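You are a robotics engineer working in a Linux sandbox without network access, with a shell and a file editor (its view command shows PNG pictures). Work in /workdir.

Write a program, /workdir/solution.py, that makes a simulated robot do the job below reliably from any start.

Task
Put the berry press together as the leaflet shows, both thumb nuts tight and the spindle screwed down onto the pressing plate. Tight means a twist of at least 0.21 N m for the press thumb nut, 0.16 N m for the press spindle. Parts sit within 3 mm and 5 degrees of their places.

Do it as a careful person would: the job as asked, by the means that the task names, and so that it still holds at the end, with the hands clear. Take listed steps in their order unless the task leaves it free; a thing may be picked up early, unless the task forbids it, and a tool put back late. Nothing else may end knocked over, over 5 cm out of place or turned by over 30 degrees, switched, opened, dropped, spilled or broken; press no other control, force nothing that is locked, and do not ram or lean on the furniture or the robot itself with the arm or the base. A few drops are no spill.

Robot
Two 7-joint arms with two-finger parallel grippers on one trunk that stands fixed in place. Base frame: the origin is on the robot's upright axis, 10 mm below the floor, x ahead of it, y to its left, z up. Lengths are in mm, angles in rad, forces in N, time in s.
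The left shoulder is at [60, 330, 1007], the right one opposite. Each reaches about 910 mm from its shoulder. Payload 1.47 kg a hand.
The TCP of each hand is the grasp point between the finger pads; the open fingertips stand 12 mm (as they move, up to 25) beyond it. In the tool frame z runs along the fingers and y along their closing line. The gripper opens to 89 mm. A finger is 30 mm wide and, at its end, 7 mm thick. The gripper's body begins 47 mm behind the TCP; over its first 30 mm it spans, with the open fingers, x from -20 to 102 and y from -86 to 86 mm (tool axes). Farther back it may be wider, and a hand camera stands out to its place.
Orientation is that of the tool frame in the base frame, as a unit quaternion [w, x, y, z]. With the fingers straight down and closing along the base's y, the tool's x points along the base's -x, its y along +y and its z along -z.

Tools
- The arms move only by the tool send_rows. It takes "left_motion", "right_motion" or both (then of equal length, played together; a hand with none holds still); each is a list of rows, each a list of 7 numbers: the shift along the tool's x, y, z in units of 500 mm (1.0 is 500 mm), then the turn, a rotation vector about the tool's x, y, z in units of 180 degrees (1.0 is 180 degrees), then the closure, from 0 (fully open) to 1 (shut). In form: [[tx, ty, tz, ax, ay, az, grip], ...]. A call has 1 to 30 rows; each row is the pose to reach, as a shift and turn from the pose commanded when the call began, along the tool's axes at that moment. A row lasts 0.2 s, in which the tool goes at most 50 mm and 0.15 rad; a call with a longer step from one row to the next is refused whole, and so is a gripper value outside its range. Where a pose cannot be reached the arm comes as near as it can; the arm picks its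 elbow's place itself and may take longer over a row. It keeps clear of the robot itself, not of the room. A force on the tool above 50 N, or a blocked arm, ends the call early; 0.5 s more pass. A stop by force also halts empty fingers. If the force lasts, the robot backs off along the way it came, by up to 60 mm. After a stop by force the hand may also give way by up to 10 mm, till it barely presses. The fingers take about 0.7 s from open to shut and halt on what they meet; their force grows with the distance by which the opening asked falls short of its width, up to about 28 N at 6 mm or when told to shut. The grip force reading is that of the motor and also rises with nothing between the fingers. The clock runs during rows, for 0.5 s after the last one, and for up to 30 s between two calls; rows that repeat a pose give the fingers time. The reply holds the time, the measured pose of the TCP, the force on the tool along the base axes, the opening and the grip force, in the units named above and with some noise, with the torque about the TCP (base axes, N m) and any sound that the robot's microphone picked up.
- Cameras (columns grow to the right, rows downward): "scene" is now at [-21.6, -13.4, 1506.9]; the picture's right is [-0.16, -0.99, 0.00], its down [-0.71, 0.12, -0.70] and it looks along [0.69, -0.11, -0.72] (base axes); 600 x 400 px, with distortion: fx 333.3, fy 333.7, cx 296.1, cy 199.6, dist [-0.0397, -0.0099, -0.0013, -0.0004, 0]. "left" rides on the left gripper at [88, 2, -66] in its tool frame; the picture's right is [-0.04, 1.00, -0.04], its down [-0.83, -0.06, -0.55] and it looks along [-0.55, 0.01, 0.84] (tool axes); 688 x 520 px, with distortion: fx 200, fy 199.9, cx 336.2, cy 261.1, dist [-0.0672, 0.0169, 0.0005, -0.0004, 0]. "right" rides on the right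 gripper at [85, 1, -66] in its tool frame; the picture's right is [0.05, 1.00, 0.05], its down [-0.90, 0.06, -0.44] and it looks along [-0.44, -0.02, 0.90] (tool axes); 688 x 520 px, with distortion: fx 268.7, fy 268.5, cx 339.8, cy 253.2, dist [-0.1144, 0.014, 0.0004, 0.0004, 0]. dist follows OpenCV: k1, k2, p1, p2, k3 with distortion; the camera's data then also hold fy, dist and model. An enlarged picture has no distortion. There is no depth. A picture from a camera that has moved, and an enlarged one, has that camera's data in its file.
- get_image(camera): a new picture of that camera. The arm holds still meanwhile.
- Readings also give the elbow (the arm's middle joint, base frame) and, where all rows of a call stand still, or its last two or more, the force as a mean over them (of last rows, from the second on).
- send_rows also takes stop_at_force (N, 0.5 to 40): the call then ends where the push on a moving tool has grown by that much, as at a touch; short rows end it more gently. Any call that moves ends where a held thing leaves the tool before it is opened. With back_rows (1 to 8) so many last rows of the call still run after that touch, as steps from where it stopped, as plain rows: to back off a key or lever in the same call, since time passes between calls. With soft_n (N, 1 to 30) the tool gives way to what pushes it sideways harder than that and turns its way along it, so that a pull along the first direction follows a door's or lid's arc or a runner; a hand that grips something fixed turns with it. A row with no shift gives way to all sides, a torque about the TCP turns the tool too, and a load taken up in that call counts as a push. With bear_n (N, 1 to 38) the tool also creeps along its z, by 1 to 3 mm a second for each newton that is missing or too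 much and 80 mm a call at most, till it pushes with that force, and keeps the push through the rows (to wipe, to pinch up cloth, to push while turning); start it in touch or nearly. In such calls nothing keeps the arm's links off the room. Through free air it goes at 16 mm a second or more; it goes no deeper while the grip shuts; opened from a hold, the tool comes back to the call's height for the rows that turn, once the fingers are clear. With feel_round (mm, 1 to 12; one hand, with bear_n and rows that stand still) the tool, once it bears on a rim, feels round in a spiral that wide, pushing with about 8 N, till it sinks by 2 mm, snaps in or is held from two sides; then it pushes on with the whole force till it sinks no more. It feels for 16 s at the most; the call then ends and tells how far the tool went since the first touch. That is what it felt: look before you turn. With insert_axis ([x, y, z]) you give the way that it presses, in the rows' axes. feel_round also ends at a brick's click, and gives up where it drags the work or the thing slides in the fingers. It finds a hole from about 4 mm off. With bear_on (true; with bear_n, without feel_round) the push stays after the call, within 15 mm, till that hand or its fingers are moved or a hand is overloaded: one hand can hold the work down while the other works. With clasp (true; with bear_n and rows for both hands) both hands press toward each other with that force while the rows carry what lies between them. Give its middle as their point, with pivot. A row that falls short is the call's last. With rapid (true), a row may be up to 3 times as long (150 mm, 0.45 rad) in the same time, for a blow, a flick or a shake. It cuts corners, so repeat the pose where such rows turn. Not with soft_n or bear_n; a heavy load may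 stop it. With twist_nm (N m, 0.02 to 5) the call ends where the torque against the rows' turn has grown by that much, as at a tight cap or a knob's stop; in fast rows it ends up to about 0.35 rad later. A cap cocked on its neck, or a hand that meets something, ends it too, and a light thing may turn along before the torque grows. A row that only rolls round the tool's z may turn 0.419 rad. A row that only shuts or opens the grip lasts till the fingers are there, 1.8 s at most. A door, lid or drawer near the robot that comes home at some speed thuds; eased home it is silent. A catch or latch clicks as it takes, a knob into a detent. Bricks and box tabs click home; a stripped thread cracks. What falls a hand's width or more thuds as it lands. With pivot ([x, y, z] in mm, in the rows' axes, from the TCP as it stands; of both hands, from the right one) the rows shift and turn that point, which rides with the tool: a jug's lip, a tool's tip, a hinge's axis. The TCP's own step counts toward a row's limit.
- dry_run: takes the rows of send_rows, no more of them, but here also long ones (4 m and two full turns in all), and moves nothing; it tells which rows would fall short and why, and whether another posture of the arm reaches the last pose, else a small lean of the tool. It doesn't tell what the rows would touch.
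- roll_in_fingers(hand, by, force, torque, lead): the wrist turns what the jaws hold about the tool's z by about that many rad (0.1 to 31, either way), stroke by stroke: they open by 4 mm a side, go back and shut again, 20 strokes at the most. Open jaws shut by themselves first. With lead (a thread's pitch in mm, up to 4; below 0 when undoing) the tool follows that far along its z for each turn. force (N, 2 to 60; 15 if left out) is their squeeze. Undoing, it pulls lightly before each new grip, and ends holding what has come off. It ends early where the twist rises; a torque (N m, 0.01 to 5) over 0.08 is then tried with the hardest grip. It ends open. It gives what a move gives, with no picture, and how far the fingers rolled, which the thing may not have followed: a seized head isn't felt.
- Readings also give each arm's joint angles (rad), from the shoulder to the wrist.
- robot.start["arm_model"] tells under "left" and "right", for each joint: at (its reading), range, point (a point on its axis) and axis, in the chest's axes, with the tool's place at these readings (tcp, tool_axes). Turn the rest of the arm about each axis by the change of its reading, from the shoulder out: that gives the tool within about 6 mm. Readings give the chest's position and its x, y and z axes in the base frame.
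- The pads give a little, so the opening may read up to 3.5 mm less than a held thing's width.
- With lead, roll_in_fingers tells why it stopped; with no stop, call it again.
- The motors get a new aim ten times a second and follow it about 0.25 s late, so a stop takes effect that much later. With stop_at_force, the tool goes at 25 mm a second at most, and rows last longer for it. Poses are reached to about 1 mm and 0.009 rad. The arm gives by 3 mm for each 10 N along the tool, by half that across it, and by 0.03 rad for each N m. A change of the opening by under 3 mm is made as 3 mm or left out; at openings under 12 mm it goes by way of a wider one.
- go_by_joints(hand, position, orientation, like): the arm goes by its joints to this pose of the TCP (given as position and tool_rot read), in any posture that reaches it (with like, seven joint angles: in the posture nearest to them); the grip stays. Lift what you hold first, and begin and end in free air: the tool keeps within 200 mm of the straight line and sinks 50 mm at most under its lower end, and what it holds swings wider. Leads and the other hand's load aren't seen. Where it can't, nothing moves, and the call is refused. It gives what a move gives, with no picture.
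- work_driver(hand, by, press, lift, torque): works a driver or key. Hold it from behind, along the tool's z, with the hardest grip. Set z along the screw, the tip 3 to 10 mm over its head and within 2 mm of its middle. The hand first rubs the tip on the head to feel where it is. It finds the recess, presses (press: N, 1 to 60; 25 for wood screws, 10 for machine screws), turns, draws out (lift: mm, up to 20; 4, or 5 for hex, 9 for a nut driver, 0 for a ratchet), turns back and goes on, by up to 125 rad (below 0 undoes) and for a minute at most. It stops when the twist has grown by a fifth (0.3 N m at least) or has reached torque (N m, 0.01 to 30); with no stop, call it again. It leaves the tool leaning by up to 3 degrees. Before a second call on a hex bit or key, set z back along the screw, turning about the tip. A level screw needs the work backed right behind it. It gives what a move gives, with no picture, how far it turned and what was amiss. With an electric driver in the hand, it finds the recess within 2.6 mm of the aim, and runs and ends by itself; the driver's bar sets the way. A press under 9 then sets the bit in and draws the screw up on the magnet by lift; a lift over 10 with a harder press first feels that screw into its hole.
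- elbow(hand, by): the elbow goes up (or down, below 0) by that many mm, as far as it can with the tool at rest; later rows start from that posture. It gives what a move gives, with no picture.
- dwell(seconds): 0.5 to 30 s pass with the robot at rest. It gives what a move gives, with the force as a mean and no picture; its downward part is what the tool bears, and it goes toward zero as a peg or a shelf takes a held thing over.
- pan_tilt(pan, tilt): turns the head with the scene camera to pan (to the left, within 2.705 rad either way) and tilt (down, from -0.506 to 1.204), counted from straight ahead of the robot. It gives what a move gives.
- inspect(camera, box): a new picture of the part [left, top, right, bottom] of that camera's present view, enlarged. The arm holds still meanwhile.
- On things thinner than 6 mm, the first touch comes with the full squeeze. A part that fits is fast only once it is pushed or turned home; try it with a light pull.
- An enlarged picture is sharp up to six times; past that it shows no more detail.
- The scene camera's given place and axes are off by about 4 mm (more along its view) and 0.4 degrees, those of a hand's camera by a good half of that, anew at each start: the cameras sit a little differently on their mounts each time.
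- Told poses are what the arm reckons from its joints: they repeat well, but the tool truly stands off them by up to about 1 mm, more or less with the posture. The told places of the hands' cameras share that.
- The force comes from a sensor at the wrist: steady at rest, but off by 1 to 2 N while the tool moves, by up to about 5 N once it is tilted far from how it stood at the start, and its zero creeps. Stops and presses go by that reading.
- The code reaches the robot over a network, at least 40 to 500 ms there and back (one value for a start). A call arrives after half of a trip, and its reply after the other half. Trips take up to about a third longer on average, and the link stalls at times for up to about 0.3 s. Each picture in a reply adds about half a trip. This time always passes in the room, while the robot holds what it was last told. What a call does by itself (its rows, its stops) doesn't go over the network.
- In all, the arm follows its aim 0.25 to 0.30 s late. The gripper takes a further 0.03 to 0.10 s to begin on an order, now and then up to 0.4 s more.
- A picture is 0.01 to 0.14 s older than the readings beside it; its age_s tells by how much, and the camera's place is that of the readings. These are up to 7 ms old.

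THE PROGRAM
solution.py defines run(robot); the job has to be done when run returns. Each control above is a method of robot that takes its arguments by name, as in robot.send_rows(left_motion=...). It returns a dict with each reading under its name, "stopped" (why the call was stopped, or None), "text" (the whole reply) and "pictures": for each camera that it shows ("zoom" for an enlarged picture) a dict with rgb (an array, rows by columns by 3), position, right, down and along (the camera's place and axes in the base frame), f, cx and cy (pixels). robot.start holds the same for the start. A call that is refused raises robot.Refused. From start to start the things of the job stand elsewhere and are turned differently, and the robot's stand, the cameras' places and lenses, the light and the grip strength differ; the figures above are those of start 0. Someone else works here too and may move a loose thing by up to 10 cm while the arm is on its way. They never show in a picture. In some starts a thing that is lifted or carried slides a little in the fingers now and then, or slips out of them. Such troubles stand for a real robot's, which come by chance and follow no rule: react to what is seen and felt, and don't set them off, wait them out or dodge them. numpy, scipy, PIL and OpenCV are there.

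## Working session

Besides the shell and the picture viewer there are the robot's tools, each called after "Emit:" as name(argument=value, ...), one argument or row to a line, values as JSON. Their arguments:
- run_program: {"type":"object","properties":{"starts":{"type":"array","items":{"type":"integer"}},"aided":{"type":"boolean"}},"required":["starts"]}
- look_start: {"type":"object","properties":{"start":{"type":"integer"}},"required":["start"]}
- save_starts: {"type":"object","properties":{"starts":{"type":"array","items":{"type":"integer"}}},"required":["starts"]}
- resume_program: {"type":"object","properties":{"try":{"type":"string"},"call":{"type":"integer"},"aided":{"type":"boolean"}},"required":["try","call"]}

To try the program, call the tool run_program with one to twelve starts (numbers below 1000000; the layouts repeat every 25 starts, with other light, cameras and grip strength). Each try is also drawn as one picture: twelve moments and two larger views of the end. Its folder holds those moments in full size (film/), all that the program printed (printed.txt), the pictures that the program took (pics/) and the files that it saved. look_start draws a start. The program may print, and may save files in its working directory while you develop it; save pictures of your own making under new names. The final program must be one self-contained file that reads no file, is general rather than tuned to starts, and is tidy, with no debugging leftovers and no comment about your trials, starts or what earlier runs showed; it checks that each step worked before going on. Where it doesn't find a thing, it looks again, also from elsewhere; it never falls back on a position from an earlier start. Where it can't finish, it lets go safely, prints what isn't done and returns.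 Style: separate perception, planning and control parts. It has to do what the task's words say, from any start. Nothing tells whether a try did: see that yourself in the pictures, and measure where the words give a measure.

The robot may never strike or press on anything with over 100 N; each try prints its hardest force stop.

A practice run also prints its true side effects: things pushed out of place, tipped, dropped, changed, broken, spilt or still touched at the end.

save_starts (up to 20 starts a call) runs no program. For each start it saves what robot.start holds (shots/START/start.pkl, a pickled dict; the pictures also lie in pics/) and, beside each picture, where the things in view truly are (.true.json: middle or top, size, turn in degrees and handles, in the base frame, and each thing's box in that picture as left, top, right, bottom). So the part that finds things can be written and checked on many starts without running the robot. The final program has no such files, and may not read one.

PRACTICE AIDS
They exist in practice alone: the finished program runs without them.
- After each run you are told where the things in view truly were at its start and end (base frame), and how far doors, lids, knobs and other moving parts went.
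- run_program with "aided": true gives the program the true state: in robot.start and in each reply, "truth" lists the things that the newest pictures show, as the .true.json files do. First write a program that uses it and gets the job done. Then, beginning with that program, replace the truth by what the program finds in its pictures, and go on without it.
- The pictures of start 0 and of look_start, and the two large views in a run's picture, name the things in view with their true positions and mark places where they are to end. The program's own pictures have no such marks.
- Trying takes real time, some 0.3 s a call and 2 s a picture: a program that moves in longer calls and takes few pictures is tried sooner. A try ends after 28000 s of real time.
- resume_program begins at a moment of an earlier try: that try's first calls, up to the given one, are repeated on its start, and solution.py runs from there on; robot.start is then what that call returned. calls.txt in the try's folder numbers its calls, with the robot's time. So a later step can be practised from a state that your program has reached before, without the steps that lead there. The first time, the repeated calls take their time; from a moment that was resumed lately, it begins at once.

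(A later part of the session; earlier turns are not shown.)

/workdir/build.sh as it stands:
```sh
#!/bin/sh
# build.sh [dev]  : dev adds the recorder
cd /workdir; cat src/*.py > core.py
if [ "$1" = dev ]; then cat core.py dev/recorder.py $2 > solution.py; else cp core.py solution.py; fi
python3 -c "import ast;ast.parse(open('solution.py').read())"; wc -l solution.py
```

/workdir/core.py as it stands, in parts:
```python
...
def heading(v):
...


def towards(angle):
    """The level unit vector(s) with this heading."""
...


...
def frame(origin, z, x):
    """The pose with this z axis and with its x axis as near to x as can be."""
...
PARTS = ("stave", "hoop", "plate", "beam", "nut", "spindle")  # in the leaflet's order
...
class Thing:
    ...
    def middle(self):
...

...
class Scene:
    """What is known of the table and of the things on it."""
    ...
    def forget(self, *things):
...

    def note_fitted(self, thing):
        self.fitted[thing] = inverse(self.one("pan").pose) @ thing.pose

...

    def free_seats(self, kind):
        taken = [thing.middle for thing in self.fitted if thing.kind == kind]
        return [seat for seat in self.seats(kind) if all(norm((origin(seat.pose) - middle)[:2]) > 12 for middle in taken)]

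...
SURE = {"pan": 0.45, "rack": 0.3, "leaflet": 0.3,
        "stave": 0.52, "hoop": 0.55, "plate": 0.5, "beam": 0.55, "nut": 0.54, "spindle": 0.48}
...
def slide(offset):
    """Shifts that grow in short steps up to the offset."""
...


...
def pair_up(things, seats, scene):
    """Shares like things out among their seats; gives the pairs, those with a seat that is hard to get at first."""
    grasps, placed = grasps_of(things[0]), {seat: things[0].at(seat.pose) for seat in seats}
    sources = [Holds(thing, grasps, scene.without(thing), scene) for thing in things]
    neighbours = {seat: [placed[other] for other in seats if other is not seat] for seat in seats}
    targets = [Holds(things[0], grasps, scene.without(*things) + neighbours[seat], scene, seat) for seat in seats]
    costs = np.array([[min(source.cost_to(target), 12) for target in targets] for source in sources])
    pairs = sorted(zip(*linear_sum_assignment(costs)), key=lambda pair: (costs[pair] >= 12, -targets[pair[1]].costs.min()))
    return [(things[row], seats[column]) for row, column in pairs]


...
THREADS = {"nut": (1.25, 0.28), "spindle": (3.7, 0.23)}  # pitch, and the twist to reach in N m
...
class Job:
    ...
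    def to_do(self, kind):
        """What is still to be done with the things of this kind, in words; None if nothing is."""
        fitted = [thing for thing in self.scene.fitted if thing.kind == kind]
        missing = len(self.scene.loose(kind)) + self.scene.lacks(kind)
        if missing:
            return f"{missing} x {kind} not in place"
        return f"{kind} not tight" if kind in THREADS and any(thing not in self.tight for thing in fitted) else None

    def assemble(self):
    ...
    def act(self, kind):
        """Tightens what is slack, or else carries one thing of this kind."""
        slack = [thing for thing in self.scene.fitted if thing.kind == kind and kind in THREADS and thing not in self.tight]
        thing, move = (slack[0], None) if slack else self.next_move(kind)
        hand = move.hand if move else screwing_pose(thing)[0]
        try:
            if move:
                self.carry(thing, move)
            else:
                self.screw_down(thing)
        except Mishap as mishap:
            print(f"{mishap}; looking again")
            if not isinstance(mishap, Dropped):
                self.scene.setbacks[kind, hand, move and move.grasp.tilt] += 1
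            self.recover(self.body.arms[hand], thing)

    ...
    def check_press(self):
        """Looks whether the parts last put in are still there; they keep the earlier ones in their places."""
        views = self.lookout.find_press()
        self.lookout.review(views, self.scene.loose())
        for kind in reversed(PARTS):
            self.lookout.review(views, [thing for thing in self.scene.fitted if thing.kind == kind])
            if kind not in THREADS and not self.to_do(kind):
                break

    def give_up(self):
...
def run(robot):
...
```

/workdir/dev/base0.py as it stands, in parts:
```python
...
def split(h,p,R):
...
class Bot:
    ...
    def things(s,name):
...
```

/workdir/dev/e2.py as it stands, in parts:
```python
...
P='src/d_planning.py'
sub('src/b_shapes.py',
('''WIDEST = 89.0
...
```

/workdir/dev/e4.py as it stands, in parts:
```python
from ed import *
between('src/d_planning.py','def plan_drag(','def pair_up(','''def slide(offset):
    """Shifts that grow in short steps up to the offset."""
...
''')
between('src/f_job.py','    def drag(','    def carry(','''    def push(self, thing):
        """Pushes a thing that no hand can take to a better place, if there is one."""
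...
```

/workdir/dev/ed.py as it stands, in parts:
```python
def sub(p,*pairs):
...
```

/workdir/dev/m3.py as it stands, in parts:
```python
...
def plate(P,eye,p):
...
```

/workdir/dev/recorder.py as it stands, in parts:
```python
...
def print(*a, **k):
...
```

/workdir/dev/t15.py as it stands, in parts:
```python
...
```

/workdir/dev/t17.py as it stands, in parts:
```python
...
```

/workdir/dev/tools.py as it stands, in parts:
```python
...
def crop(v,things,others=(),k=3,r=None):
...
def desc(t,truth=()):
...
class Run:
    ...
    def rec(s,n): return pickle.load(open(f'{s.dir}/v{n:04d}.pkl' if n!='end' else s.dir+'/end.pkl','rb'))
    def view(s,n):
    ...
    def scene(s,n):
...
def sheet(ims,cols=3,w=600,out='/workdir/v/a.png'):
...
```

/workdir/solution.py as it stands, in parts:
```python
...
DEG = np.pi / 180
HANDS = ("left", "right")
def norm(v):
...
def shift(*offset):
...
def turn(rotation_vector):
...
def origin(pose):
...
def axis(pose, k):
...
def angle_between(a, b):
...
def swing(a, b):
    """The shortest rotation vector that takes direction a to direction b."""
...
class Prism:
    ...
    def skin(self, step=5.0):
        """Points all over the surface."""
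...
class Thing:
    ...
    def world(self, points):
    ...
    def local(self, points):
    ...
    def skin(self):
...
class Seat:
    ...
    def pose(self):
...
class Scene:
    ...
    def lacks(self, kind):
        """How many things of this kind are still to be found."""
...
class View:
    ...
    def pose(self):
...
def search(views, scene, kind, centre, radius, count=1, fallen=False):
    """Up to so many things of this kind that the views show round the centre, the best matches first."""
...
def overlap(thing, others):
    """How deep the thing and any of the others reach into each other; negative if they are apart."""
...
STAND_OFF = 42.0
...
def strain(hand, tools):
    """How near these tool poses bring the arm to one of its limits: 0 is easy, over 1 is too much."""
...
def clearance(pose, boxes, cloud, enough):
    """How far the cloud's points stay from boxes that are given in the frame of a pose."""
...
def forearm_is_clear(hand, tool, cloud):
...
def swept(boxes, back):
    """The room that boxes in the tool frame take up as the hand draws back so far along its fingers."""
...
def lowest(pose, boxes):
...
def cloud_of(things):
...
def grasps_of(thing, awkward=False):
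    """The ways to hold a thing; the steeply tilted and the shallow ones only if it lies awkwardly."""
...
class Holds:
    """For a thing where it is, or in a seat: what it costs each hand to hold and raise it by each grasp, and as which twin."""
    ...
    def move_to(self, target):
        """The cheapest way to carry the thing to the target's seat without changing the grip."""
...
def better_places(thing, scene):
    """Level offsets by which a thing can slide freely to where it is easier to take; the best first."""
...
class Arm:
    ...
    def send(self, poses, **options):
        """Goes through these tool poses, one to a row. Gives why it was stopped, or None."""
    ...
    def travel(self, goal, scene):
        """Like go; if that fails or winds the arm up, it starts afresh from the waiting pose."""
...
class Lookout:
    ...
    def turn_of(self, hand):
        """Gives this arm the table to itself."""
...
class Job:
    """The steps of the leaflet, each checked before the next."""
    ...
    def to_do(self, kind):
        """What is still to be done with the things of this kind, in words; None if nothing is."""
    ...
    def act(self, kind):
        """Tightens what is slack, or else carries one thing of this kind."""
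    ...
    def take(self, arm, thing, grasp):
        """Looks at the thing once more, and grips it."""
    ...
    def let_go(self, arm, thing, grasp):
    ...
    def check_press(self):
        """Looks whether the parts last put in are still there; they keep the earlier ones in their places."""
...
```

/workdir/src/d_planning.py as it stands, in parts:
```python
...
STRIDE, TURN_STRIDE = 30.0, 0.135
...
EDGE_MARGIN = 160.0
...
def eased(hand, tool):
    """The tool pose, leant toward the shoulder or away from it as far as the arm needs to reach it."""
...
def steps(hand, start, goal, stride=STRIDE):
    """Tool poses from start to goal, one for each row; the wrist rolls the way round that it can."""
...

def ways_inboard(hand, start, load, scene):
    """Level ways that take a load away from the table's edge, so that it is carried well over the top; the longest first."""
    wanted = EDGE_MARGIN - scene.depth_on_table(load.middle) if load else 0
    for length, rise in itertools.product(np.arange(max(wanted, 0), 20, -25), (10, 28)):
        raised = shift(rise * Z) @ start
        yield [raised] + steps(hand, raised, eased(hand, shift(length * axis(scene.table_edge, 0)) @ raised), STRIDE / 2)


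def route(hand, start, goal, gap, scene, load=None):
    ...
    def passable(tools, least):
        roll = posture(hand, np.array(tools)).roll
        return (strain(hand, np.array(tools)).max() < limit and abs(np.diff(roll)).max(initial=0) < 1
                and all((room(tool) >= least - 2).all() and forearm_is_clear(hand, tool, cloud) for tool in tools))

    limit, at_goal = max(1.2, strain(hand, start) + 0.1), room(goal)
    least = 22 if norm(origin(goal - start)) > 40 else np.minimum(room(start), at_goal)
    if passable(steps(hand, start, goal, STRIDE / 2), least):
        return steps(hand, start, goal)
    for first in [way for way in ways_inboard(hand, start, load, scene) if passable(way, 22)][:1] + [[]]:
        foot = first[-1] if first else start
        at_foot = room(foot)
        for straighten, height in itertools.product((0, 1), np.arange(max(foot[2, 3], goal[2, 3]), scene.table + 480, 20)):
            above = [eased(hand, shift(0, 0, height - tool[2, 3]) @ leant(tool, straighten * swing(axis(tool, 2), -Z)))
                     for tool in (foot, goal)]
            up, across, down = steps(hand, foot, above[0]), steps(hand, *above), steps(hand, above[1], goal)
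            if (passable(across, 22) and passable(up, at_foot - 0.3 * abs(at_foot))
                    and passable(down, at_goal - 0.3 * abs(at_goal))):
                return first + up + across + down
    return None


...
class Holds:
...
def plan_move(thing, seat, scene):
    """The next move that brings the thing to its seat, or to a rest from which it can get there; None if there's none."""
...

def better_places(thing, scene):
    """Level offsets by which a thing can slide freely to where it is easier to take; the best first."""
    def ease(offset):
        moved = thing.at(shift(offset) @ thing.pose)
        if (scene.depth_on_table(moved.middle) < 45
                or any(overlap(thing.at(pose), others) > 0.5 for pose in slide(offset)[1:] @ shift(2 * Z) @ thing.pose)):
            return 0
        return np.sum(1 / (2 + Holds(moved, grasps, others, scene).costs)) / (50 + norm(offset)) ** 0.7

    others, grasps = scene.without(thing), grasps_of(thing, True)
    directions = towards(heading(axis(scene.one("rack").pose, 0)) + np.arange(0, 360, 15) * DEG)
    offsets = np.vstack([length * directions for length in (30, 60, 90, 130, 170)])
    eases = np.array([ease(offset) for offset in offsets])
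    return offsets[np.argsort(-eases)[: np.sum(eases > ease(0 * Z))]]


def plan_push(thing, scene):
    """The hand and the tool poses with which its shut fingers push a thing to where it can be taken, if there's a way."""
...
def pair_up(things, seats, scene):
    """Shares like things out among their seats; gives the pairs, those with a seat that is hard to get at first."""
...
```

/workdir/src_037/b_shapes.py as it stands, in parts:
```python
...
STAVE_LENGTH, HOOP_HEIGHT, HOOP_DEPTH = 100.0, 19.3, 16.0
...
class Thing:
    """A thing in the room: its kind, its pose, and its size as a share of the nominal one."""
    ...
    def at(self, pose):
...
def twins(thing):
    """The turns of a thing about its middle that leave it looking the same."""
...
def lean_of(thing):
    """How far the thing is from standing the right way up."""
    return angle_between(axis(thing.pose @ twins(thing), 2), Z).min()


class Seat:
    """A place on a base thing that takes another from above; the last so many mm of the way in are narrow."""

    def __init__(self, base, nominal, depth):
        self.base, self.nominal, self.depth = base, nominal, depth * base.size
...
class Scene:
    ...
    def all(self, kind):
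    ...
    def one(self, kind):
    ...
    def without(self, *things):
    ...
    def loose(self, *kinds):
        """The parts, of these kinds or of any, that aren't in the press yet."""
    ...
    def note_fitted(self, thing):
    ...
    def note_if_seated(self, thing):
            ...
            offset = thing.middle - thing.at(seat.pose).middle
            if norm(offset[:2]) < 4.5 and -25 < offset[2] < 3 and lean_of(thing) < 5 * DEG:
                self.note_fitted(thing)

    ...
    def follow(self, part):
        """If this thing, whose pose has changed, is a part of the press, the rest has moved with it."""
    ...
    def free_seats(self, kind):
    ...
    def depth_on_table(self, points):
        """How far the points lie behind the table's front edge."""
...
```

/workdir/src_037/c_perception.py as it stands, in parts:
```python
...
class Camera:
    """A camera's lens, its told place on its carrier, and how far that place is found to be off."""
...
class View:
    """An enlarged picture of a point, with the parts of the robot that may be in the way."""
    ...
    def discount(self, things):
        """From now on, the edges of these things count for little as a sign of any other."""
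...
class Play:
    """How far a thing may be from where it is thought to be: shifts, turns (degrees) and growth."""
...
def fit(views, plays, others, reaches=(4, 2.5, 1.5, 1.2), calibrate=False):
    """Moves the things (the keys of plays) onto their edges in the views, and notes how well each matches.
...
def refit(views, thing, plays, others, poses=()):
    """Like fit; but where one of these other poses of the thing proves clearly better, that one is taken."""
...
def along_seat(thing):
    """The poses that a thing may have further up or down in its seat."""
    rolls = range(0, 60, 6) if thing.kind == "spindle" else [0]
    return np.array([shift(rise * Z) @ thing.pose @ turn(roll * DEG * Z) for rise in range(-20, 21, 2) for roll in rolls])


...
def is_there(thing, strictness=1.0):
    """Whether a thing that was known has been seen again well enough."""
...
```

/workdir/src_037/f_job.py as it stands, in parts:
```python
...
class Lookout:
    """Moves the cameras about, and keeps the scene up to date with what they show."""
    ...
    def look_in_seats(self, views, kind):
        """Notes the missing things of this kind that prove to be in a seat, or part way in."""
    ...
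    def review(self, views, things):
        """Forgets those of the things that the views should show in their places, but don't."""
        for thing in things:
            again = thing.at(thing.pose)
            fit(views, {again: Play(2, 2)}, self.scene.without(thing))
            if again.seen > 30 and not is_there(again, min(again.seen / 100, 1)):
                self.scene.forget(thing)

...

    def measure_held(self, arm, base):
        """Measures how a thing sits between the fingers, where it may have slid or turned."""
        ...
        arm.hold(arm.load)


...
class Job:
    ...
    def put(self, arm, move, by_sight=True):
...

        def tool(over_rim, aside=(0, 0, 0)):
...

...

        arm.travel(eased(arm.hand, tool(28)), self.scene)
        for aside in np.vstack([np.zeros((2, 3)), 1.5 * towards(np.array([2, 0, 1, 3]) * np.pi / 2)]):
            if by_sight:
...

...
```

```bash
cd /workdir/dev && python3 - <<'E'
from ed import *
sub('src/c_perception.py',
('''    """The poses that a thing may have further up or down in its seat."""
    rolls = range(0, 60, 6) if thing.kind == "spindle" else [0]
    return np.array([shift(rise * Z) @ thing.pose @ turn(roll * DEG * Z) for rise in range(-20, 21, 2) for roll in rolls])
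''','''    """The poses that a thing may have in its seat: further up or down, the spindle rolled, a stave leaning."""
    turns = {"spindle": np.outer(range(0, 60, 6), Z), "stave": np.outer(range(-4, 5), X)}.get(thing.kind, [0 * Z])
    return np.array([shift(rise * Z) @ thing.pose @ turn(angles * DEG) for rise in range(-20, 21, 2) for angles in turns])
'''))
sub('src/b_shapes.py',
('''    return angle_between(axis(thing.pose @ twins(thing), 2), Z).min()
''','''    return angle_between(axis(thing.pose @ twins(thing), 2), Z).min()


def is_upright(thing):
    """Whether the thing stands straight enough for its seat; the staves have to fit between the hoop and the plate."""
    return lean_of(thing) < (2.3 if thing.kind == "stave" else 5) * DEG
'''),
("and lean_of(thing) < 5 * DEG:","and is_upright(thing):"))
sub('src/d_planning.py',
("def ways_inboard(hand, start, load, scene):","def ways_inboard(hand, start, goal, load, scene):"),
("    wanted = EDGE_MARGIN - scene.depth_on_table(load.middle) if load else 0\n","    wanted = min(EDGE_MARGIN - scene.depth_on_table(load.middle), norm(origin(goal - start)[:2]) / 2) if load else 0\n"),
("ways_inboard(hand, start, load, scene) if","ways_inboard(hand, start, goal, load, scene) if"),
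("if (passable(across, 22) and passable(up,","if (passable(steps(hand, *above, STRIDE / 2), 22) and passable(up,"))
sub('src/f_job.py',
('''        """Forgets those of the things that the views should show in their places, but don't."""
''','''        """Forgets those of the things that the views should show in their places, but don't, or show knocked askew."""
'''),
('''            if again.seen > 30 and not is_there(again, min(again.seen / 100, 1)):
''','''            askew = thing.kind == "stave" and thing in self.scene.fitted and not is_upright(again)
            if again.seen > 30 and (askew or not is_there(again, min(again.seen / 100, 1))):
'''),
("    def measure_held(self, arm, base):","    def measure_held(self, arm, base=None):"),
('''        arm.travel(eased(arm.hand, tool(28)), self.scene)
''','''        if by_sight and thing.kind == "stave":  # It has to hang true before it goes down between its neighbours.
            arm.travel(eased(arm.hand, tool(STAVE_LENGTH + 8)), self.scene)
            self.lookout.measure_held(arm)
        arm.travel(eased(arm.hand, tool(28)), self.scene)
'''))
E
cd .. && ./build.sh && awk 'length>128{print FILENAME": "FNR": "length}' solution.py; cd dev; cat > t20.py <<'E'
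from tools import *
cams={}
def load(n):
    f=f'../runs/037_start328/pics/{n:03d}_zoom'; j=json.load(open(f+'.json')); j['rgb']=cv2.imread(f+'.png')[...,::-1].copy()
    if 'c' not in cams: cams['c']=Camera('right',j,np.eye(4))
    v=View(cams['c'],j,np.array([574,-206,800.]),[]); v.rgb=j['rgb']; return v
sc=Run('032_start203').scene('end'); pan=sc.one('pan'); sc.things=[pan,sc.one('rack')]
pan.pose=shift(574,-206,sc.table)@turn(-14*DEG*Z)
for seat in sc.free_seats('stave'):
    if norm(origin(seat.pose)[:2]-(582,-265))>15: t=Thing('stave',seat.pose,sc.size); sc.things.append(t); sc.note_fitted(t)
vs=[load(n) for n in (329,331,333)]
fit(vs,{pan:Play((3,3,2),(0.1,0.1,2))},sc.without(pan),(6,4,2.5,1.5,1.2),calibrate=True); sc.follow(pan); print(desc(pan))
for t in sc.all('stave'):
    a=t.at(t.pose); fit(vs,{a:Play(2,2)},sc.without(t)); b=t.at(t.pose); refit(vs,b,{b:Play(1,1.5)},sc.without(t),along_seat(b)); print(desc(a),'||',desc(b)[25:])
L=Lookout(None,sc); L.review(vs,sc.all('stave')); print('after review',len(sc.all('stave')))
for v in vs: v.discount(sc.things)
L.look_in_seats(vs,'stave')
for t in sc.loose('stave'): sc.note_if_seated(t); print(desc(t), t in sc.fitted)
if sc.loose('stave'):
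  for t,seat in pair_up(sc.loose('stave'),sc.free_seats('stave'),sc):
    m=plan_move(t,seat,sc); print(t.middle,origin(seat.pose),m and (m.hand,m.grasp.tilt,m.seat is seat))
E
python3 t20.py
```

```text
2046 solution.py
pan [ 559.5 -203.3  846.5] yaw -14.0 tilt 0.0 s 0.984 m 0.83/765
stave [ 631.8 -197.7  823.7] yaw 98.6 tilt 0.2 s 0.984 m 0.85/226 || .6] yaw 98.6 tilt 0.2 s 0.984 m 0.84/226
stave [ 608.6 -159.2  822.2] yaw 144.1 tilt 0.9 s 0.984 m 0.44/230 || .7] yaw 143.7 tilt 4.5 s 0.984 m 0.79/245
stave [ 563.9 -148.4  823.8] yaw -171.6 tilt 0.2 s 0.984 m 0.74/227 || .7] yaw -171.6 tilt 0.2 s 0.984 m 0.74/227
stave [ 527.2 -172.6  823.8] yaw -126.7 tilt 0.9 s 0.984 m 0.39/212 || .5] yaw -126.3 tilt 4.6 s 0.984 m 0.73/230
stave [ 514.  -215.2  823.4] yaw -81.2 tilt 0.2 s 0.984 m 0.71/209 || .4] yaw -81.3 tilt 0.1 s 0.984 m 0.72/207
stave [ 539.2 -254.7  824. ] yaw -35.4 tilt 1.8 s 0.984 m 0.43/208 || .6] yaw -36.6 tilt 4.5 s 0.984 m 0.79/207
stave [ 620.5 -241.9  823.9] yaw 53.5 tilt 0.5 s 0.984 m 0.80/245 || .8] yaw 53.5 tilt 0.3 s 0.984 m 0.80/246
after review 7
```

```bash
cd /workdir/dev && python3 - <<'E'
from ed import *
sub('src/f_job.py',
('''but don't, or show knocked askew."""''','''but don't."""'''),
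('''            askew = thing.kind == "stave" and thing in self.scene.fitted and not is_upright(again)
            if again.seen > 30 and (askew or not is_there(again, min(again.seen / 100, 1))):
                self.scene.forget(thing)
''','''            if again.seen > 30 and not is_there(again, min(again.seen / 100, 1)):
                self.scene.forget(thing)

    def find_askew(self, views, staves):
        """Counts those of the staves that lean in their slots as loose, so that they are put in anew."""
        for stave in staves:
            again = stave.at(stave.pose)
            refit(views, again, {again: Play(1, 1.5)}, self.scene.without(stave), along_seat(again))
            if again.seen > 100 and again.match > SURE["stave"] and not is_upright(again):
                self.scene.forget(stave)
                self.scene.things.append(again)
'''),
('''        for kind in reversed(PARTS):
            self.lookout.review(views, [thing for thing in self.scene.fitted if thing.kind == kind])
''','''        for kind in reversed(PARTS):
            if kind == "stave":
                self.lookout.find_askew(views, self.scene.in_place(kind))
            self.lookout.review(views, self.scene.in_place(kind))
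'''),
('''        fitted = [thing for thing in self.scene.fitted if thing.kind == kind]
        missing''','''        missing'''),
('''        return f"{kind} not tight" if kind in THREADS and any(thing not in self.tight for thing in fitted) else None
''','''        return f"{kind} not tight" if self.slack(kind) else None

    def slack(self, kind):
        """The things of this kind that are on their threads but not yet tight."""
        return [thing for thing in self.scene.in_place(kind) if kind in THREADS and thing not in self.tight]
'''),
('''        slack = [thing for thing in self.scene.fitted if thing.kind == kind and kind in THREADS and thing not in self.tight]
''','''        slack = self.slack(kind)
'''))
sub('src/b_shapes.py',
('''    def free_seats(self, kind):
        taken = [thing.middle for thing in self.fitted if thing.kind == kind]
''','''    def free_seats(self, kind):
        taken = [thing.middle for thing in self.in_place(kind)]
'''),
('''    def note_fitted(self, thing):
''','''    def in_place(self, kind):
        return [thing for thing in self.fitted if thing.kind == kind]

    def note_fitted(self, thing):
'''))
sub('src/d_planning.py',
('''    pairs = sorted(zip(*linear_sum_assignment(costs)), key=lambda pair: (costs[pair] >= 12, -targets[pair[1]].costs.min()))
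''','''    already_at = np.array([[norm((thing.middle - placed[seat].middle)[:2]) < 12 for seat in seats] for thing in things])
    pairs = zip(*linear_sum_assignment(costs - 100 * already_at))
    pairs = sorted(pairs, key=lambda pair: (costs[pair] >= 12, -targets[pair[1]].costs.min()))
'''))
E
cd .. && ./build.sh && awk 'length>128{print FILENAME": "FNR": "length}' solution.py; grep -n -A2 "^SURE" core.py; grep -n -A5 "def forget\|def loose\|def lacks" core.py | grep -v '^--'; cd dev; sed -i "s/L=Lookout(None,sc); /L=Lookout(None,sc); L.find_askew(vs,sc.in_place('stave')); /" t20.py; python3 t20.py | tail -8; cat x_faces.py | head -30
```

```text
2064 solution.py
505:SURE = {"pan": 0.45, "rack": 0.3, "leaflet": 0.3,
506-        "stave": 0.52, "hoop": 0.55, "plate": 0.5, "beam": 0.55, "nut": 0.54, "spindle": 0.48}
507-
406:    def lacks(self, kind):
407-        """How many things of this kind are still to be found."""
408-        return {"stave": len(SLOT_ANGLES), "nut": 2}.get(kind, 1) - len(self.all(kind))
409-
410-    def without(self, *things):
411-        return [thing for thing in self.things if thing not in things]
413:    def loose(self, *kinds):
414-        """The parts, of these kinds or of any, that aren't in the press yet."""
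415-        return [thing for thing in self.things if thing.kind in (kinds or PARTS) and thing not in self.fitted]
416-
417:    def forget(self, *things):
418-        self.things = self.without(*things)
419-        self.fitted = {thing: pose for thing, pose in self.fitted.items() if thing in self.things}
420-
421-    def in_place(self, kind):
422-        return [thing for thing in self.fitted if thing.kind == kind]
856:def loose_edges(views, scene):
857-    """Straight edges in space that all views show, and that belong neither to the table nor to a known thing."""
858-    edges = [np.empty((0, 2, 3))]
859-    for (a, rays_a), (b, rays_b) in itertools.permutations([(origin(view.pose), view.straight_edges()) for view in views], 2):
860-        planes_a, planes_b = [unit(np.cross(rays[:, 0], rays[:, 1])) for rays in (rays_a, rays_b)]
861-        ends = a + rays_a[:, None] * (planes_b @ (b - a) / (rays_a @ planes_b.T + 1e-9)).transpose(0, 2, 1)[..., None]
stave [ 620.5 -241.9  823.9] yaw 53.5 tilt 0.5 s 0.984 m 0.80/245 || .8] yaw 53.5 tilt 0.3 s 0.984 m 0.80/246
after review 7
stave [ 610.3 -156.4  824.7] yaw 143.7 tilt 4.5 s 0.984 m 0.79/245 False
stave [ 522.9 -169.5  823.5] yaw -126.3 tilt 4.6 s 0.984 m 0.73/230 False
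stave [ 540.3 -251.2  824.6] yaw -36.6 tilt 4.5 s 0.984 m 0.79/207 False
[ 522.9 -169.5  823.5] [ 525.6 -171.7  774.1] ('left', 0, True)
[ 540.3 -251.2  824.6] [ 538.  -253.9  774.1] ('right', 0, True)
[ 610.3 -156.4  824.7] [ 607.8 -159.4  774.1] ('right', 0, True)

def _assemble(self):
    sc = self.scene
    for rep in range(2):
        if not sc.all('spindle'): break
        t, rack = sc.one('spindle'), sc.one('rack'); gs = grasps_of(t, True)[-2:]; others = sc.without(t)
        src = Holds(t, gs, others, sc)
        stops = [Holds(t, gs, others, sc, r) for r in rests(t, rack) + beds(t, rack) if overlap(t.at(r.pose), sc.without(t, rack)) < -4]
        best = min(stops, key=src.cost_to); print('cost', round(src.cost_to(best), 1))
        if src.cost_to(best) > 1e6: break
        m = src.move_to(best)
        try: self.carry(t, m); print('ok', desc(t), t.at(m.seat.pose).middle)
        except Mishap as e: print(e); self.recover(self.body.arms[m.hand], t)
Job.assemble = _assemble
```

```bash
cd /workdir; grep -H "spindle isn\|to the spindle" runs/03[024]_*/printed.txt | cut -c6-80; python3 - <<'E'
import re,glob,subprocess
fs=[]
for r in ('037_start327','037_start333','037_start346','037_start349'):
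    L=[l.split() for l in open(f'runs/{r}/calls.txt')]
    s=''.join({'send_rows':'s','inspect':'i'}.get(l[3],'x') for l in L)
    P=sorted(glob.glob(f'runs/{r}/pics/*_zoom.png'),key=lambda f:int(f.split('/')[-1].split('_')[0]))
    ks=[m.start() for m in re.finditer('iii[sx]+i[sx]+i[sx]+i',s)]
    k=ks[1]; print(r,L[k][1],s[k-45:k],'|',s[k:k+12])
    i=s[:k].count('i'); fs+=[P[4],P[i-2],P[i],P[i+1]]
subprocess.run(['python3','mont.py','v/a.png','4','330']+fs)
E
cd dev; cat > t21.py <<'E'
from tools import *
for name in ('032_start200','032_start203','032_start208'):
    r=Run(name); seen=[]
    for n in r.ns:
        sp=[Thing(*t) for t in r.rec(n)['things'] if t[0]=='spindle']
        if sp and sp[0].middle[2]<800:
            s=f"{sp[0].middle[:2]} {heading(axis(sp[0].pose,2))/DEG:.0f}"
            if s not in seen: seen.append(s)
    print(name,seen)
E
python3 t21.py
```

```text
030_start20/printed.txt:the spindle isn't where it should be; looking again
032_start201/printed.txt:the spindle isn't where it should be; looking agai
032_start217/printed.txt:the spindle isn't where it should be; looking agai
037_start327 1259.7 xssiiisssiiissssssssiiissssiiisssssxxxssiiiss | iiissssssisi
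037_start333 1051.6 sxxssiiisiiissssssssiiissssiiissssxxssiiissss | iiisssssssss
037_start346 1135.2 iisssssiiissssxxxssiiissssssiiisssssssiiissss | iiisssssisis
037_start349 972.0 iiisssssssiiissssssiiissssxxssiiissiiisssssss | iiisssssssss
032_start200 ['[655.5 308.4] -75', '[651.7 309.8] -90']
032_start203 ['[534.9 162.4] -30', '[536.2 164.5] -24']
032_start208 ['[536.6 172.8] -47', '[542.3 179.9] -36']
```

View /workdir/v/a.png

```text
The path /workdir/v/a.png does not exist. Please provide a valid path.
```

```bash
cd /workdir; python3 - <<'E'
import re,glob,subprocess
fs=[]
for r in ('037_start327','037_start333','037_start346','037_start349'):
    L=[l.split() for l in open(f'runs/{r}/calls.txt')]
    s=''.join({'send_rows':'s','inspect':'i'}.get(l[3],'x') for l in L)
    P=sorted(glob.glob(f'runs/{r}/pics/*_zoom.png'),key=lambda f:int(f.split('/')[-1].split('_')[0]))
    k=[m.start() for m in re.finditer('iii[sx]+i[sx]+i[sx]+i',s)][1]
    i=s[:k].count('i'); fs+=[P[i-3],P[i-2],P[i],P[i+1],P[i+2]]
subprocess.run(['python3','mont.py','v/b.png','5','300']+fs)
E
```

```text
(no output)
```

View /workdir/v/b.png

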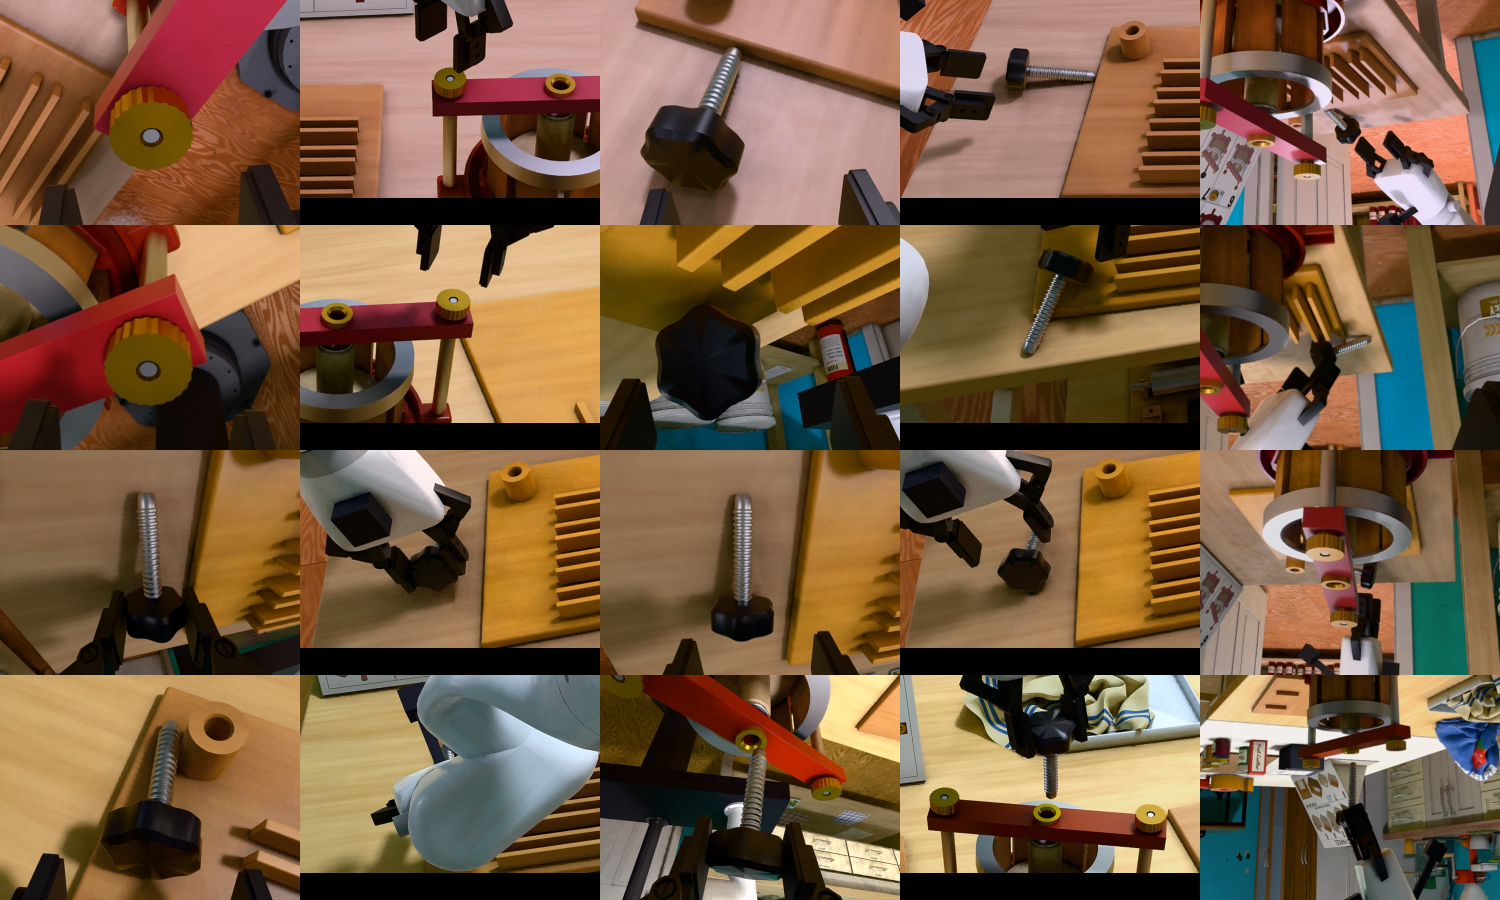

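```bash
cd /workdir && cat > dev/x_lean.py <<'E'

def _assemble(self):
    sc = self.scene
    while self.to_do('stave'): self.act('stave')
    for t, side in zip(sc.in_place('stave')[-2:], (1, -1)):
        gs = grasps_of(t); src = Holds(t, gs, sc.without(t), sc); m = src.move_to(src)
        arm = self.lookout.turn_of(m.hand); self.take(arm, t, m.grasp)
        arm.send(steps(arm.hand, arm.aim, t.pose @ turn(side * 6 * DEG * X) @ arm.grip, 1), stop_at_force=4)
        before = sc.one('pan').pose @ sc.fitted[t]; self.let_go(arm, t, m.grasp); t.pose = before
    self.check_press(); print('loose', [round(lean_of(t) / DEG, 1) for t in sc.loose('stave')], 'lacks', sc.lacks('stave'))
    for _ in range(8):
        kind = next(filter(self.to_do, PARTS))
        if kind == 'beam': break
        self.act(kind); print('did', kind)
Job.assemble = _assemble
E
./build.sh dev dev/x_lean.py
```

```text
2158 solution.py
```

Emit:
run_program(
  starts=[328,311],
  aided=true,
)

```text
start 328: the program ran to its end; ended at 724 s after 462 calls; force stops 0; side effects: none; picture: runs/038_start328/film.png
truly, at the start (base frame, mm): press pan middle [738.0, -233.0, 831.0], turned -87.0 degrees; basket stave middle [550.0, 76.0, 792.0], turned 89.0 degrees; basket stave middle [548.0, -8.0, 792.0], turned 89.0 degrees; basket stave middle [595.0, 75.0, 792.0], turned -90.0 degrees; basket stave middle [593.0, -9.0, 792.0], turned 89.0 degrees; basket stave middle [639.0, 74.0, 792.0], turned -91.0 degrees; basket stave middle [637.0, -10.0, 792.0], turned -91.0 degrees; basket stave middle [683.0, 73.0, 792.0], turned -91.0 degrees; basket stave middle [682.0, -11.0, 792.0], turned -91.0 degrees; basket hoop middle [652.0, -586.0, 753.0], turned -94.0 degrees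; pressing plate middle [666.0, -435.0, 793.0], turned -94.0 degrees; press beam middle [523.0, -499.0, 766.0], turned 88.0 degrees; press thumb nut middle [577.0, 251.0, 739.0], turned 173.0 degrees; press thumb nut middle [642.0, 243.0, 739.0], turned 105.0 degrees; press spindle middle [535.0, 163.0, 754.0], turned 149.0 degrees; stave board middle [649.0, 59.0, 754.0], turned -91.0 degrees
truly, at the end (base frame, mm): press pan middle [567.0, -210.0, 831.0], turned -98.0 degrees; basket stave middle [631.0, -242.0, 823.0], turned 60.0 degrees; basket stave middle [596.0, -269.0, 823.0], turned 14.0 degrees; basket stave middle [610.0, -161.0, 823.0], turned 149.0 degrees; basket stave middle [637.0, -197.0, 823.0], turned -76.0 degrees; basket stave middle [551.0, -263.0, 823.0], turned 150.0 degrees; basket stave middle [523.0, -227.0, 823.0], turned -76.0 degrees; basket stave middle [566.0, -155.0, 823.0], turned 14.0 degrees; basket stave middle [529.0, -182.0, 823.0], turned -121.0 degrees; basket hoop middle [581.0, -212.0, 865.0], turned -12.0 degrees; pressing plate middle [582.0, -211.0, 841.0], turned -68.0 degrees; press beam middle [523.0, -499.0, 766.0], turned 88.0 degrees; press thumb nut middle [577.0, 251.0, 739.0], turned 173.0 degrees; press thumb nut middle [642.0, 243.0, 739.0], turned 105.0 degrees; press spindle middle [537.0, 165.0, 754.0], turned 120.0 degrees; hoop board middle [615.0, -517.0, 742.0], turned -94.0 degrees
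the stave slipped out of the right hand; looking again
loose [np.float64(4.3), np.float64(4.4)] lacks 0
did stave
did stave
did hoop
did plate
Not done: 1 x beam not in place, 2 x nut not in place, 1 x spindle not in place
real 890s cpu 70s

start 311: the program ran to its end; ended at 739 s after 371 calls; force stops 0; side effects: none; picture: runs/038_start311/film.png
truly, at the start (base frame, mm): press pan middle [809.0, -279.0, 837.0], turned -93.0 degrees; basket stave middle [575.0, 47.0, 799.0], turned 84.0 degrees; basket stave middle [566.0, -34.0, 799.0], turned 84.0 degrees; basket stave middle [618.0, 42.0, 799.0], turned 84.0 degrees; basket stave middle [609.0, -38.0, 799.0], turned 84.0 degrees; basket stave middle [660.0, 37.0, 799.0], turned -96.0 degrees; basket stave middle [651.0, -43.0, 799.0], turned -96.0 degrees; basket stave middle [703.0, 32.0, 799.0], turned -96.0 degrees; basket stave middle [694.0, -48.0, 799.0], turned -96.0 degrees; basket hoop middle [634.0, -641.0, 761.0], turned -96.0 degrees; pressing plate middle [656.0, -471.0, 800.0], turned -96.0 degrees; press beam middle [493.0, -557.0, 770.0], turned -122.0 degrees; press thumb nut middle [658.0, 88.0, 759.0], turned -177.0 degrees; press thumb nut middle [571.0, 179.0, 748.0], turned -149.0 degrees; press spindle middle [642.0, 230.0, 756.0], turned -83.0 degrees; hoop board middle [598.0, -562.0, 751.0], turned -96.0 degrees
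truly, at the end (base frame, mm): press pan middle [566.0, -223.0, 837.0], turned -103.0 degrees; basket stave middle [545.0, -272.0, 829.0], turned -36.0 degrees; basket stave middle [624.0, -259.0, 829.0], turned 54.0 degrees; basket stave middle [635.0, -217.0, 829.0], turned -81.0 degrees; basket stave middle [612.0, -179.0, 829.0], turned -36.0 degrees; basket stave middle [533.0, -192.0, 829.0], turned -126.0 degrees; basket stave middle [587.0, -282.0, 829.0], turned -171.0 degrees; basket stave middle [523.0, -235.0, 829.0], turned -81.0 degrees; basket stave middle [740.0, 47.0, 767.0], turned -153.0 degrees; basket hoop middle [634.0, -641.0, 761.0], turned -96.0 degrees; pressing plate middle [656.0, -471.0, 800.0], turned -96.0 degrees; press beam middle [493.0, -557.0, 770.0], turned -122.0 degrees; press thumb nut middle [658.0, 88.0, 759.0], turned -177.0 degrees; press thumb nut middle [571.0, 179.0, 748.0], turned -149.0 degrees; press spindle middle [642.0, 230.0, 756.0], turned -83.0 degrees; hoop board middle [598.0, -562.0, 751.0], turned -96.0 degrees
the stave slipped out of the right hand; looking again
Stopping: no hand can bring the stave to its place
Not done: 1 x stave not in place, 1 x hoop not in place, 1 x plate not in place, 1 x beam not in place, 2 x nut not in place, 1 x spindle not in place
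real 895s cpu 162s
```

```bash
cd /workdir && ./build.sh; grep -v " look \|send_rows\|off aim\|go_by" runs/038_start311/log.txt | grep -A14 "slipped" | tail -22 | grep "plan_\|PRINT\|search" | cut -c1-170; cd dev; cat > t22.py <<'E'
from tools import *
r=Run('038_start311'); ns=r.ns[-4:]; sc=r.scene(ns[-1])
for k in PARTS:
    for t in sc.all(k): sc.note_if_seated(t)
vs=[r.view(n) for n in ns]
for v in vs: v.discount(sc.things)
t=search(vs,sc,'stave',vs[0].point,160,1,True)[0]; print(desc(t,vs[1].truth), sc.one('rack').local(t.world([(20,0,0),(-20,0,0),(20,0,100),(-20,0,100)])).tolist().__repr__()[:0], overlap(t,[sc.one('rack')]))
sc.things.append(t); pickle.dump(([(x.kind,x.pose,x.size) for x in sc.things],sc.table,sc.size,sc.table_edge),open('c311.pkl','wb'))
cloud=cloud_of(sc.without(t)); floor=t.skin[:,2].min()
for g in grasps_of(t,True):
  for h in HANDS:
    T=t.pose@twins(t)@g.pose; s=np.maximum(strain(h,T),strain(h,shift(30*Z)@T))
    for k in range(4):
      if s[k]<1.1 and lowest(T[k],g.boxes)>floor-3:
        print(h[0],g.tilt,round(g.width),f'str {s[k]:.2f} low {lowest(T[k],g.boxes)-floor:.1f} room {clearance(T[k],swept(g.boxes,STAND_OFF),cloud,12):.1f}',int(forearm_is_clear(h,T[k],cloud)))
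print(better_places(t,sc)[:4])
sheet([crop(v,[t],k=1.5,r=110) for v in vs[:3]],3,330)
E
python3 t22.py
```

```text
2064 solution.py
[194 358s] PRINT the stave slipped out of the right hand; looking again
stave [740.7  47.5 765.5] yaw -153.3 tilt 90.1 s 0.953 m 0.64/306 | err [ 0.7  0.5 -1.5] true yaw -153.0 tilt 90  0.10642928733484508
l -90 10 str 1.09 low 0.6 room 0.0 1
l -90 10 str 0.20 low 0.7 room 0.0 1
l -90 10 str 1.09 low 7.7 room 0.0 1
l -90 10 str 0.19 low 7.7 room 0.0 1
r 65 10 str 0.43 low -3.0 room 0.0 1
r 65 10 str 0.59 low 3.3 room 0.0 0
r 65 10 str 0.44 low 3.4 room 0.0 1
l 90 10 str 0.00 low 0.6 room 0.0 1
l 90 10 str 0.94 low 0.7 room 0.0 1
l 90 10 str 0.00 low 7.7 room 0.0 1
l 90 10 str 0.94 low 7.7 room 0.0 1
l -90 10 str 1.01 low 0.7 room 0.0 1
l -90 10 str 0.08 low 0.7 room 0.0 1
l -90 10 str 1.01 low 7.7 room 0.0 1
l -90 10 str 0.07 low 7.7 room 0.0 1
l -72 10 str 0.83 low -2.0 room 0.0 1
l -72 10 str 0.84 low 4.7 room 0.0 1
l 72 10 str 1.05 low -2.0 room 0.0 1
l 72 10 str 0.83 low -2.0 room 0.0 1
r 72 10 str 0.92 low -2.0 room 0.0 1
l 72 10 str 1.02 low 4.7 room 0.0 1
l 72 10 str 0.84 low 4.7 room 0.0 1
r 72 10 str 0.90 low 4.7 room 0.0 1
l 90 10 str 0.08 low 0.7 room 0.0 1
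l 90 10 str 1.01 low 0.7 room 0.0 1
l 90 10 str 0.07 low 7.7 room 0.0 1
l 90 10 str 1.01 low 7.7 room 0.0 1
[]
```

View /workdir/v/a.png

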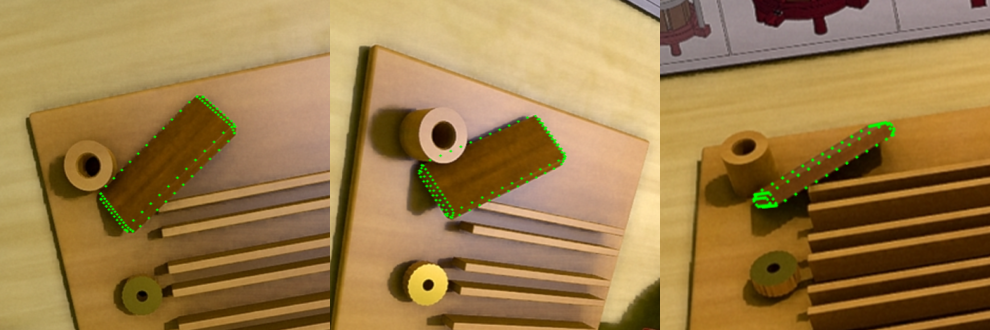

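```bash
cd /workdir/dev && cat > t23.py <<'E'
from tools import *
things,table,size,edge=pickle.load(open('c311.pkl','rb'))
sc=Scene(); sc.table,sc.size,sc.table_edge=table,size,edge
sc.things=[Thing(*x) for x in things]; t=sc.things[-1]
for k in PARTS:
    for x in sc.all(k): sc.note_if_seated(x)
if __name__=='__main__':
  print('face normal',axis(t.pose,1),'axis',axis(t.pose,2)); others=sc.without(t); gs=grasps_of(t,True)
  for a in range(0,360,15):
    for L in (30,60,90,130):
        off=L*towards(heading(axis(sc.one('rack').pose,0))+a*DEG)
        o=max(overlap(t.at(p),others) for p in slide(off)[1:]@shift(2*Z)@t.pose)
        if o<2.5:
            flat=t.at(frame((0,0,0),axis(t.pose,2)*(1,1,0),np.cross(Z,axis(t.pose,2)))); flat.pose=shift(np.r_[(t.middle+off-flat.middle)[:2],t.skin[:,2].min()-flat.skin[:,2].min()])@flat.pose
            print(a,L,f'overlap {o:.1f} as is {Holds(t.at(shift(off)@t.pose),gs,others,sc).costs.min():.1f} flat {Holds(flat,gs,others,sc).costs.min():.1f}')
E
python3 t23.py
```

```text
face normal [-0.6 -0.3 -0.8] axis [ 0.4 -0.9 -0. ]
120 30 overlap 1.2 as is inf flat 3.5
120 60 overlap 2.3 as is 4.8 flat 3.4
135 30 overlap 1.3 as is inf flat inf
285 30 overlap 1.3 as is inf flat 4.5
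285 60 overlap 1.3 as is inf flat inf
285 90 overlap 1.3 as is inf flat 3.7
285 130 overlap 1.3 as is inf flat 3.8
300 30 overlap -0.1 as is inf flat inf
300 60 overlap -0.1 as is inf flat 3.6
300 90 overlap -0.1 as is inf flat 3.4
300 130 overlap -0.1 as is inf flat 4.4
315 30 overlap 2.2 as is inf flat 3.8
315 60 overlap 2.2 as is inf flat 3.6
315 90 overlap 2.2 as is inf flat 3.6
315 130 overlap 2.2 as is inf flat inf
```

```bash
cd /workdir/dev && python3 - <<'E'
from ed import *
sub('src/d_planning.py',
('''def better_places(thing, scene):
''','''def slumped(thing):
    """The thing as it will lie once it is pushed off what it leans on: a stave falls flat."""
    face = axis(thing.pose, 1)
    if thing.kind != "stave" or abs(face[2]) < 0.2:
        return thing
    flat = thing.at(turn(swing(face, np.sign(face[2]) * Z)) @ thing.pose)
    return thing.at(shift(*(thing.middle - flat.middle)[:2], thing.skin[:, 2].min() - flat.skin[:, 2].min()) @ flat.pose)


def better_places(thing, scene):
'''),
('''    def ease(offset):
        moved = thing.at(shift(offset) @ thing.pose)
''','''    def ease(lying, offset):
        moved = lying.at(shift(offset) @ lying.pose)
'''),
("np.array([ease(offset) for offset in offsets])","np.array([ease(slumped(thing), offset) for offset in offsets])"),
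("eases > ease(0 * Z)","eases > ease(thing, 0 * Z)"))
E
cd .. && ./build.sh && awk 'length>128{print FILENAME": "FNR": "length}' solution.py; cd dev; python3 - <<'E'
from t23 import *
print(better_places(t,sc)); t0=time.time(); h,p=plan_push(t,sc); print(round(time.time()-t0),h,len(p) and (origin(p[0]),origin(p[-1]),axis(p[0],2)))
E
python3 t15.py | tail -1
```

```text
2073 solution.py
[[  24.1  -55.     0. ]
 [  36.1  -82.4    0. ]
 [  52.2 -119.1    0. ]]
1 left (array([709.3, 112.4, 791.3]), array([735.8,  51.9, 791.3]), array([ 0.2, -0.2, -1. ]))
16.072632312774658 None 0
```

```bash
cd /workdir/dev && python3 - <<'E'
from ed import *
sub('src/d_planning.py',('''thing.kind != "stave" or abs(face[2]) < 0.2:''','''thing.kind != "stave" or not 0.2 < abs(face[2]) < 0.97:'''))
E
cd .. && ./build.sh && cd dev && python3 t15.py | tail -1 && python3 -c "
from t23 import *
print(plan_push(t,sc)[0])" && OMP_NUM_THREADS=1 python3 t17.py | grep -c "BAD\|STEP"; cd .. && rm -rf src_039 && cp -r src src_039
```

```text
2073 solution.py
17.5396785736084 right (array([ 797.3, -124.6,  769. ]), array([ 761.8, -130.1,  769. ]), array([ 0.2,  0.2, -1. ]))
left
0
```

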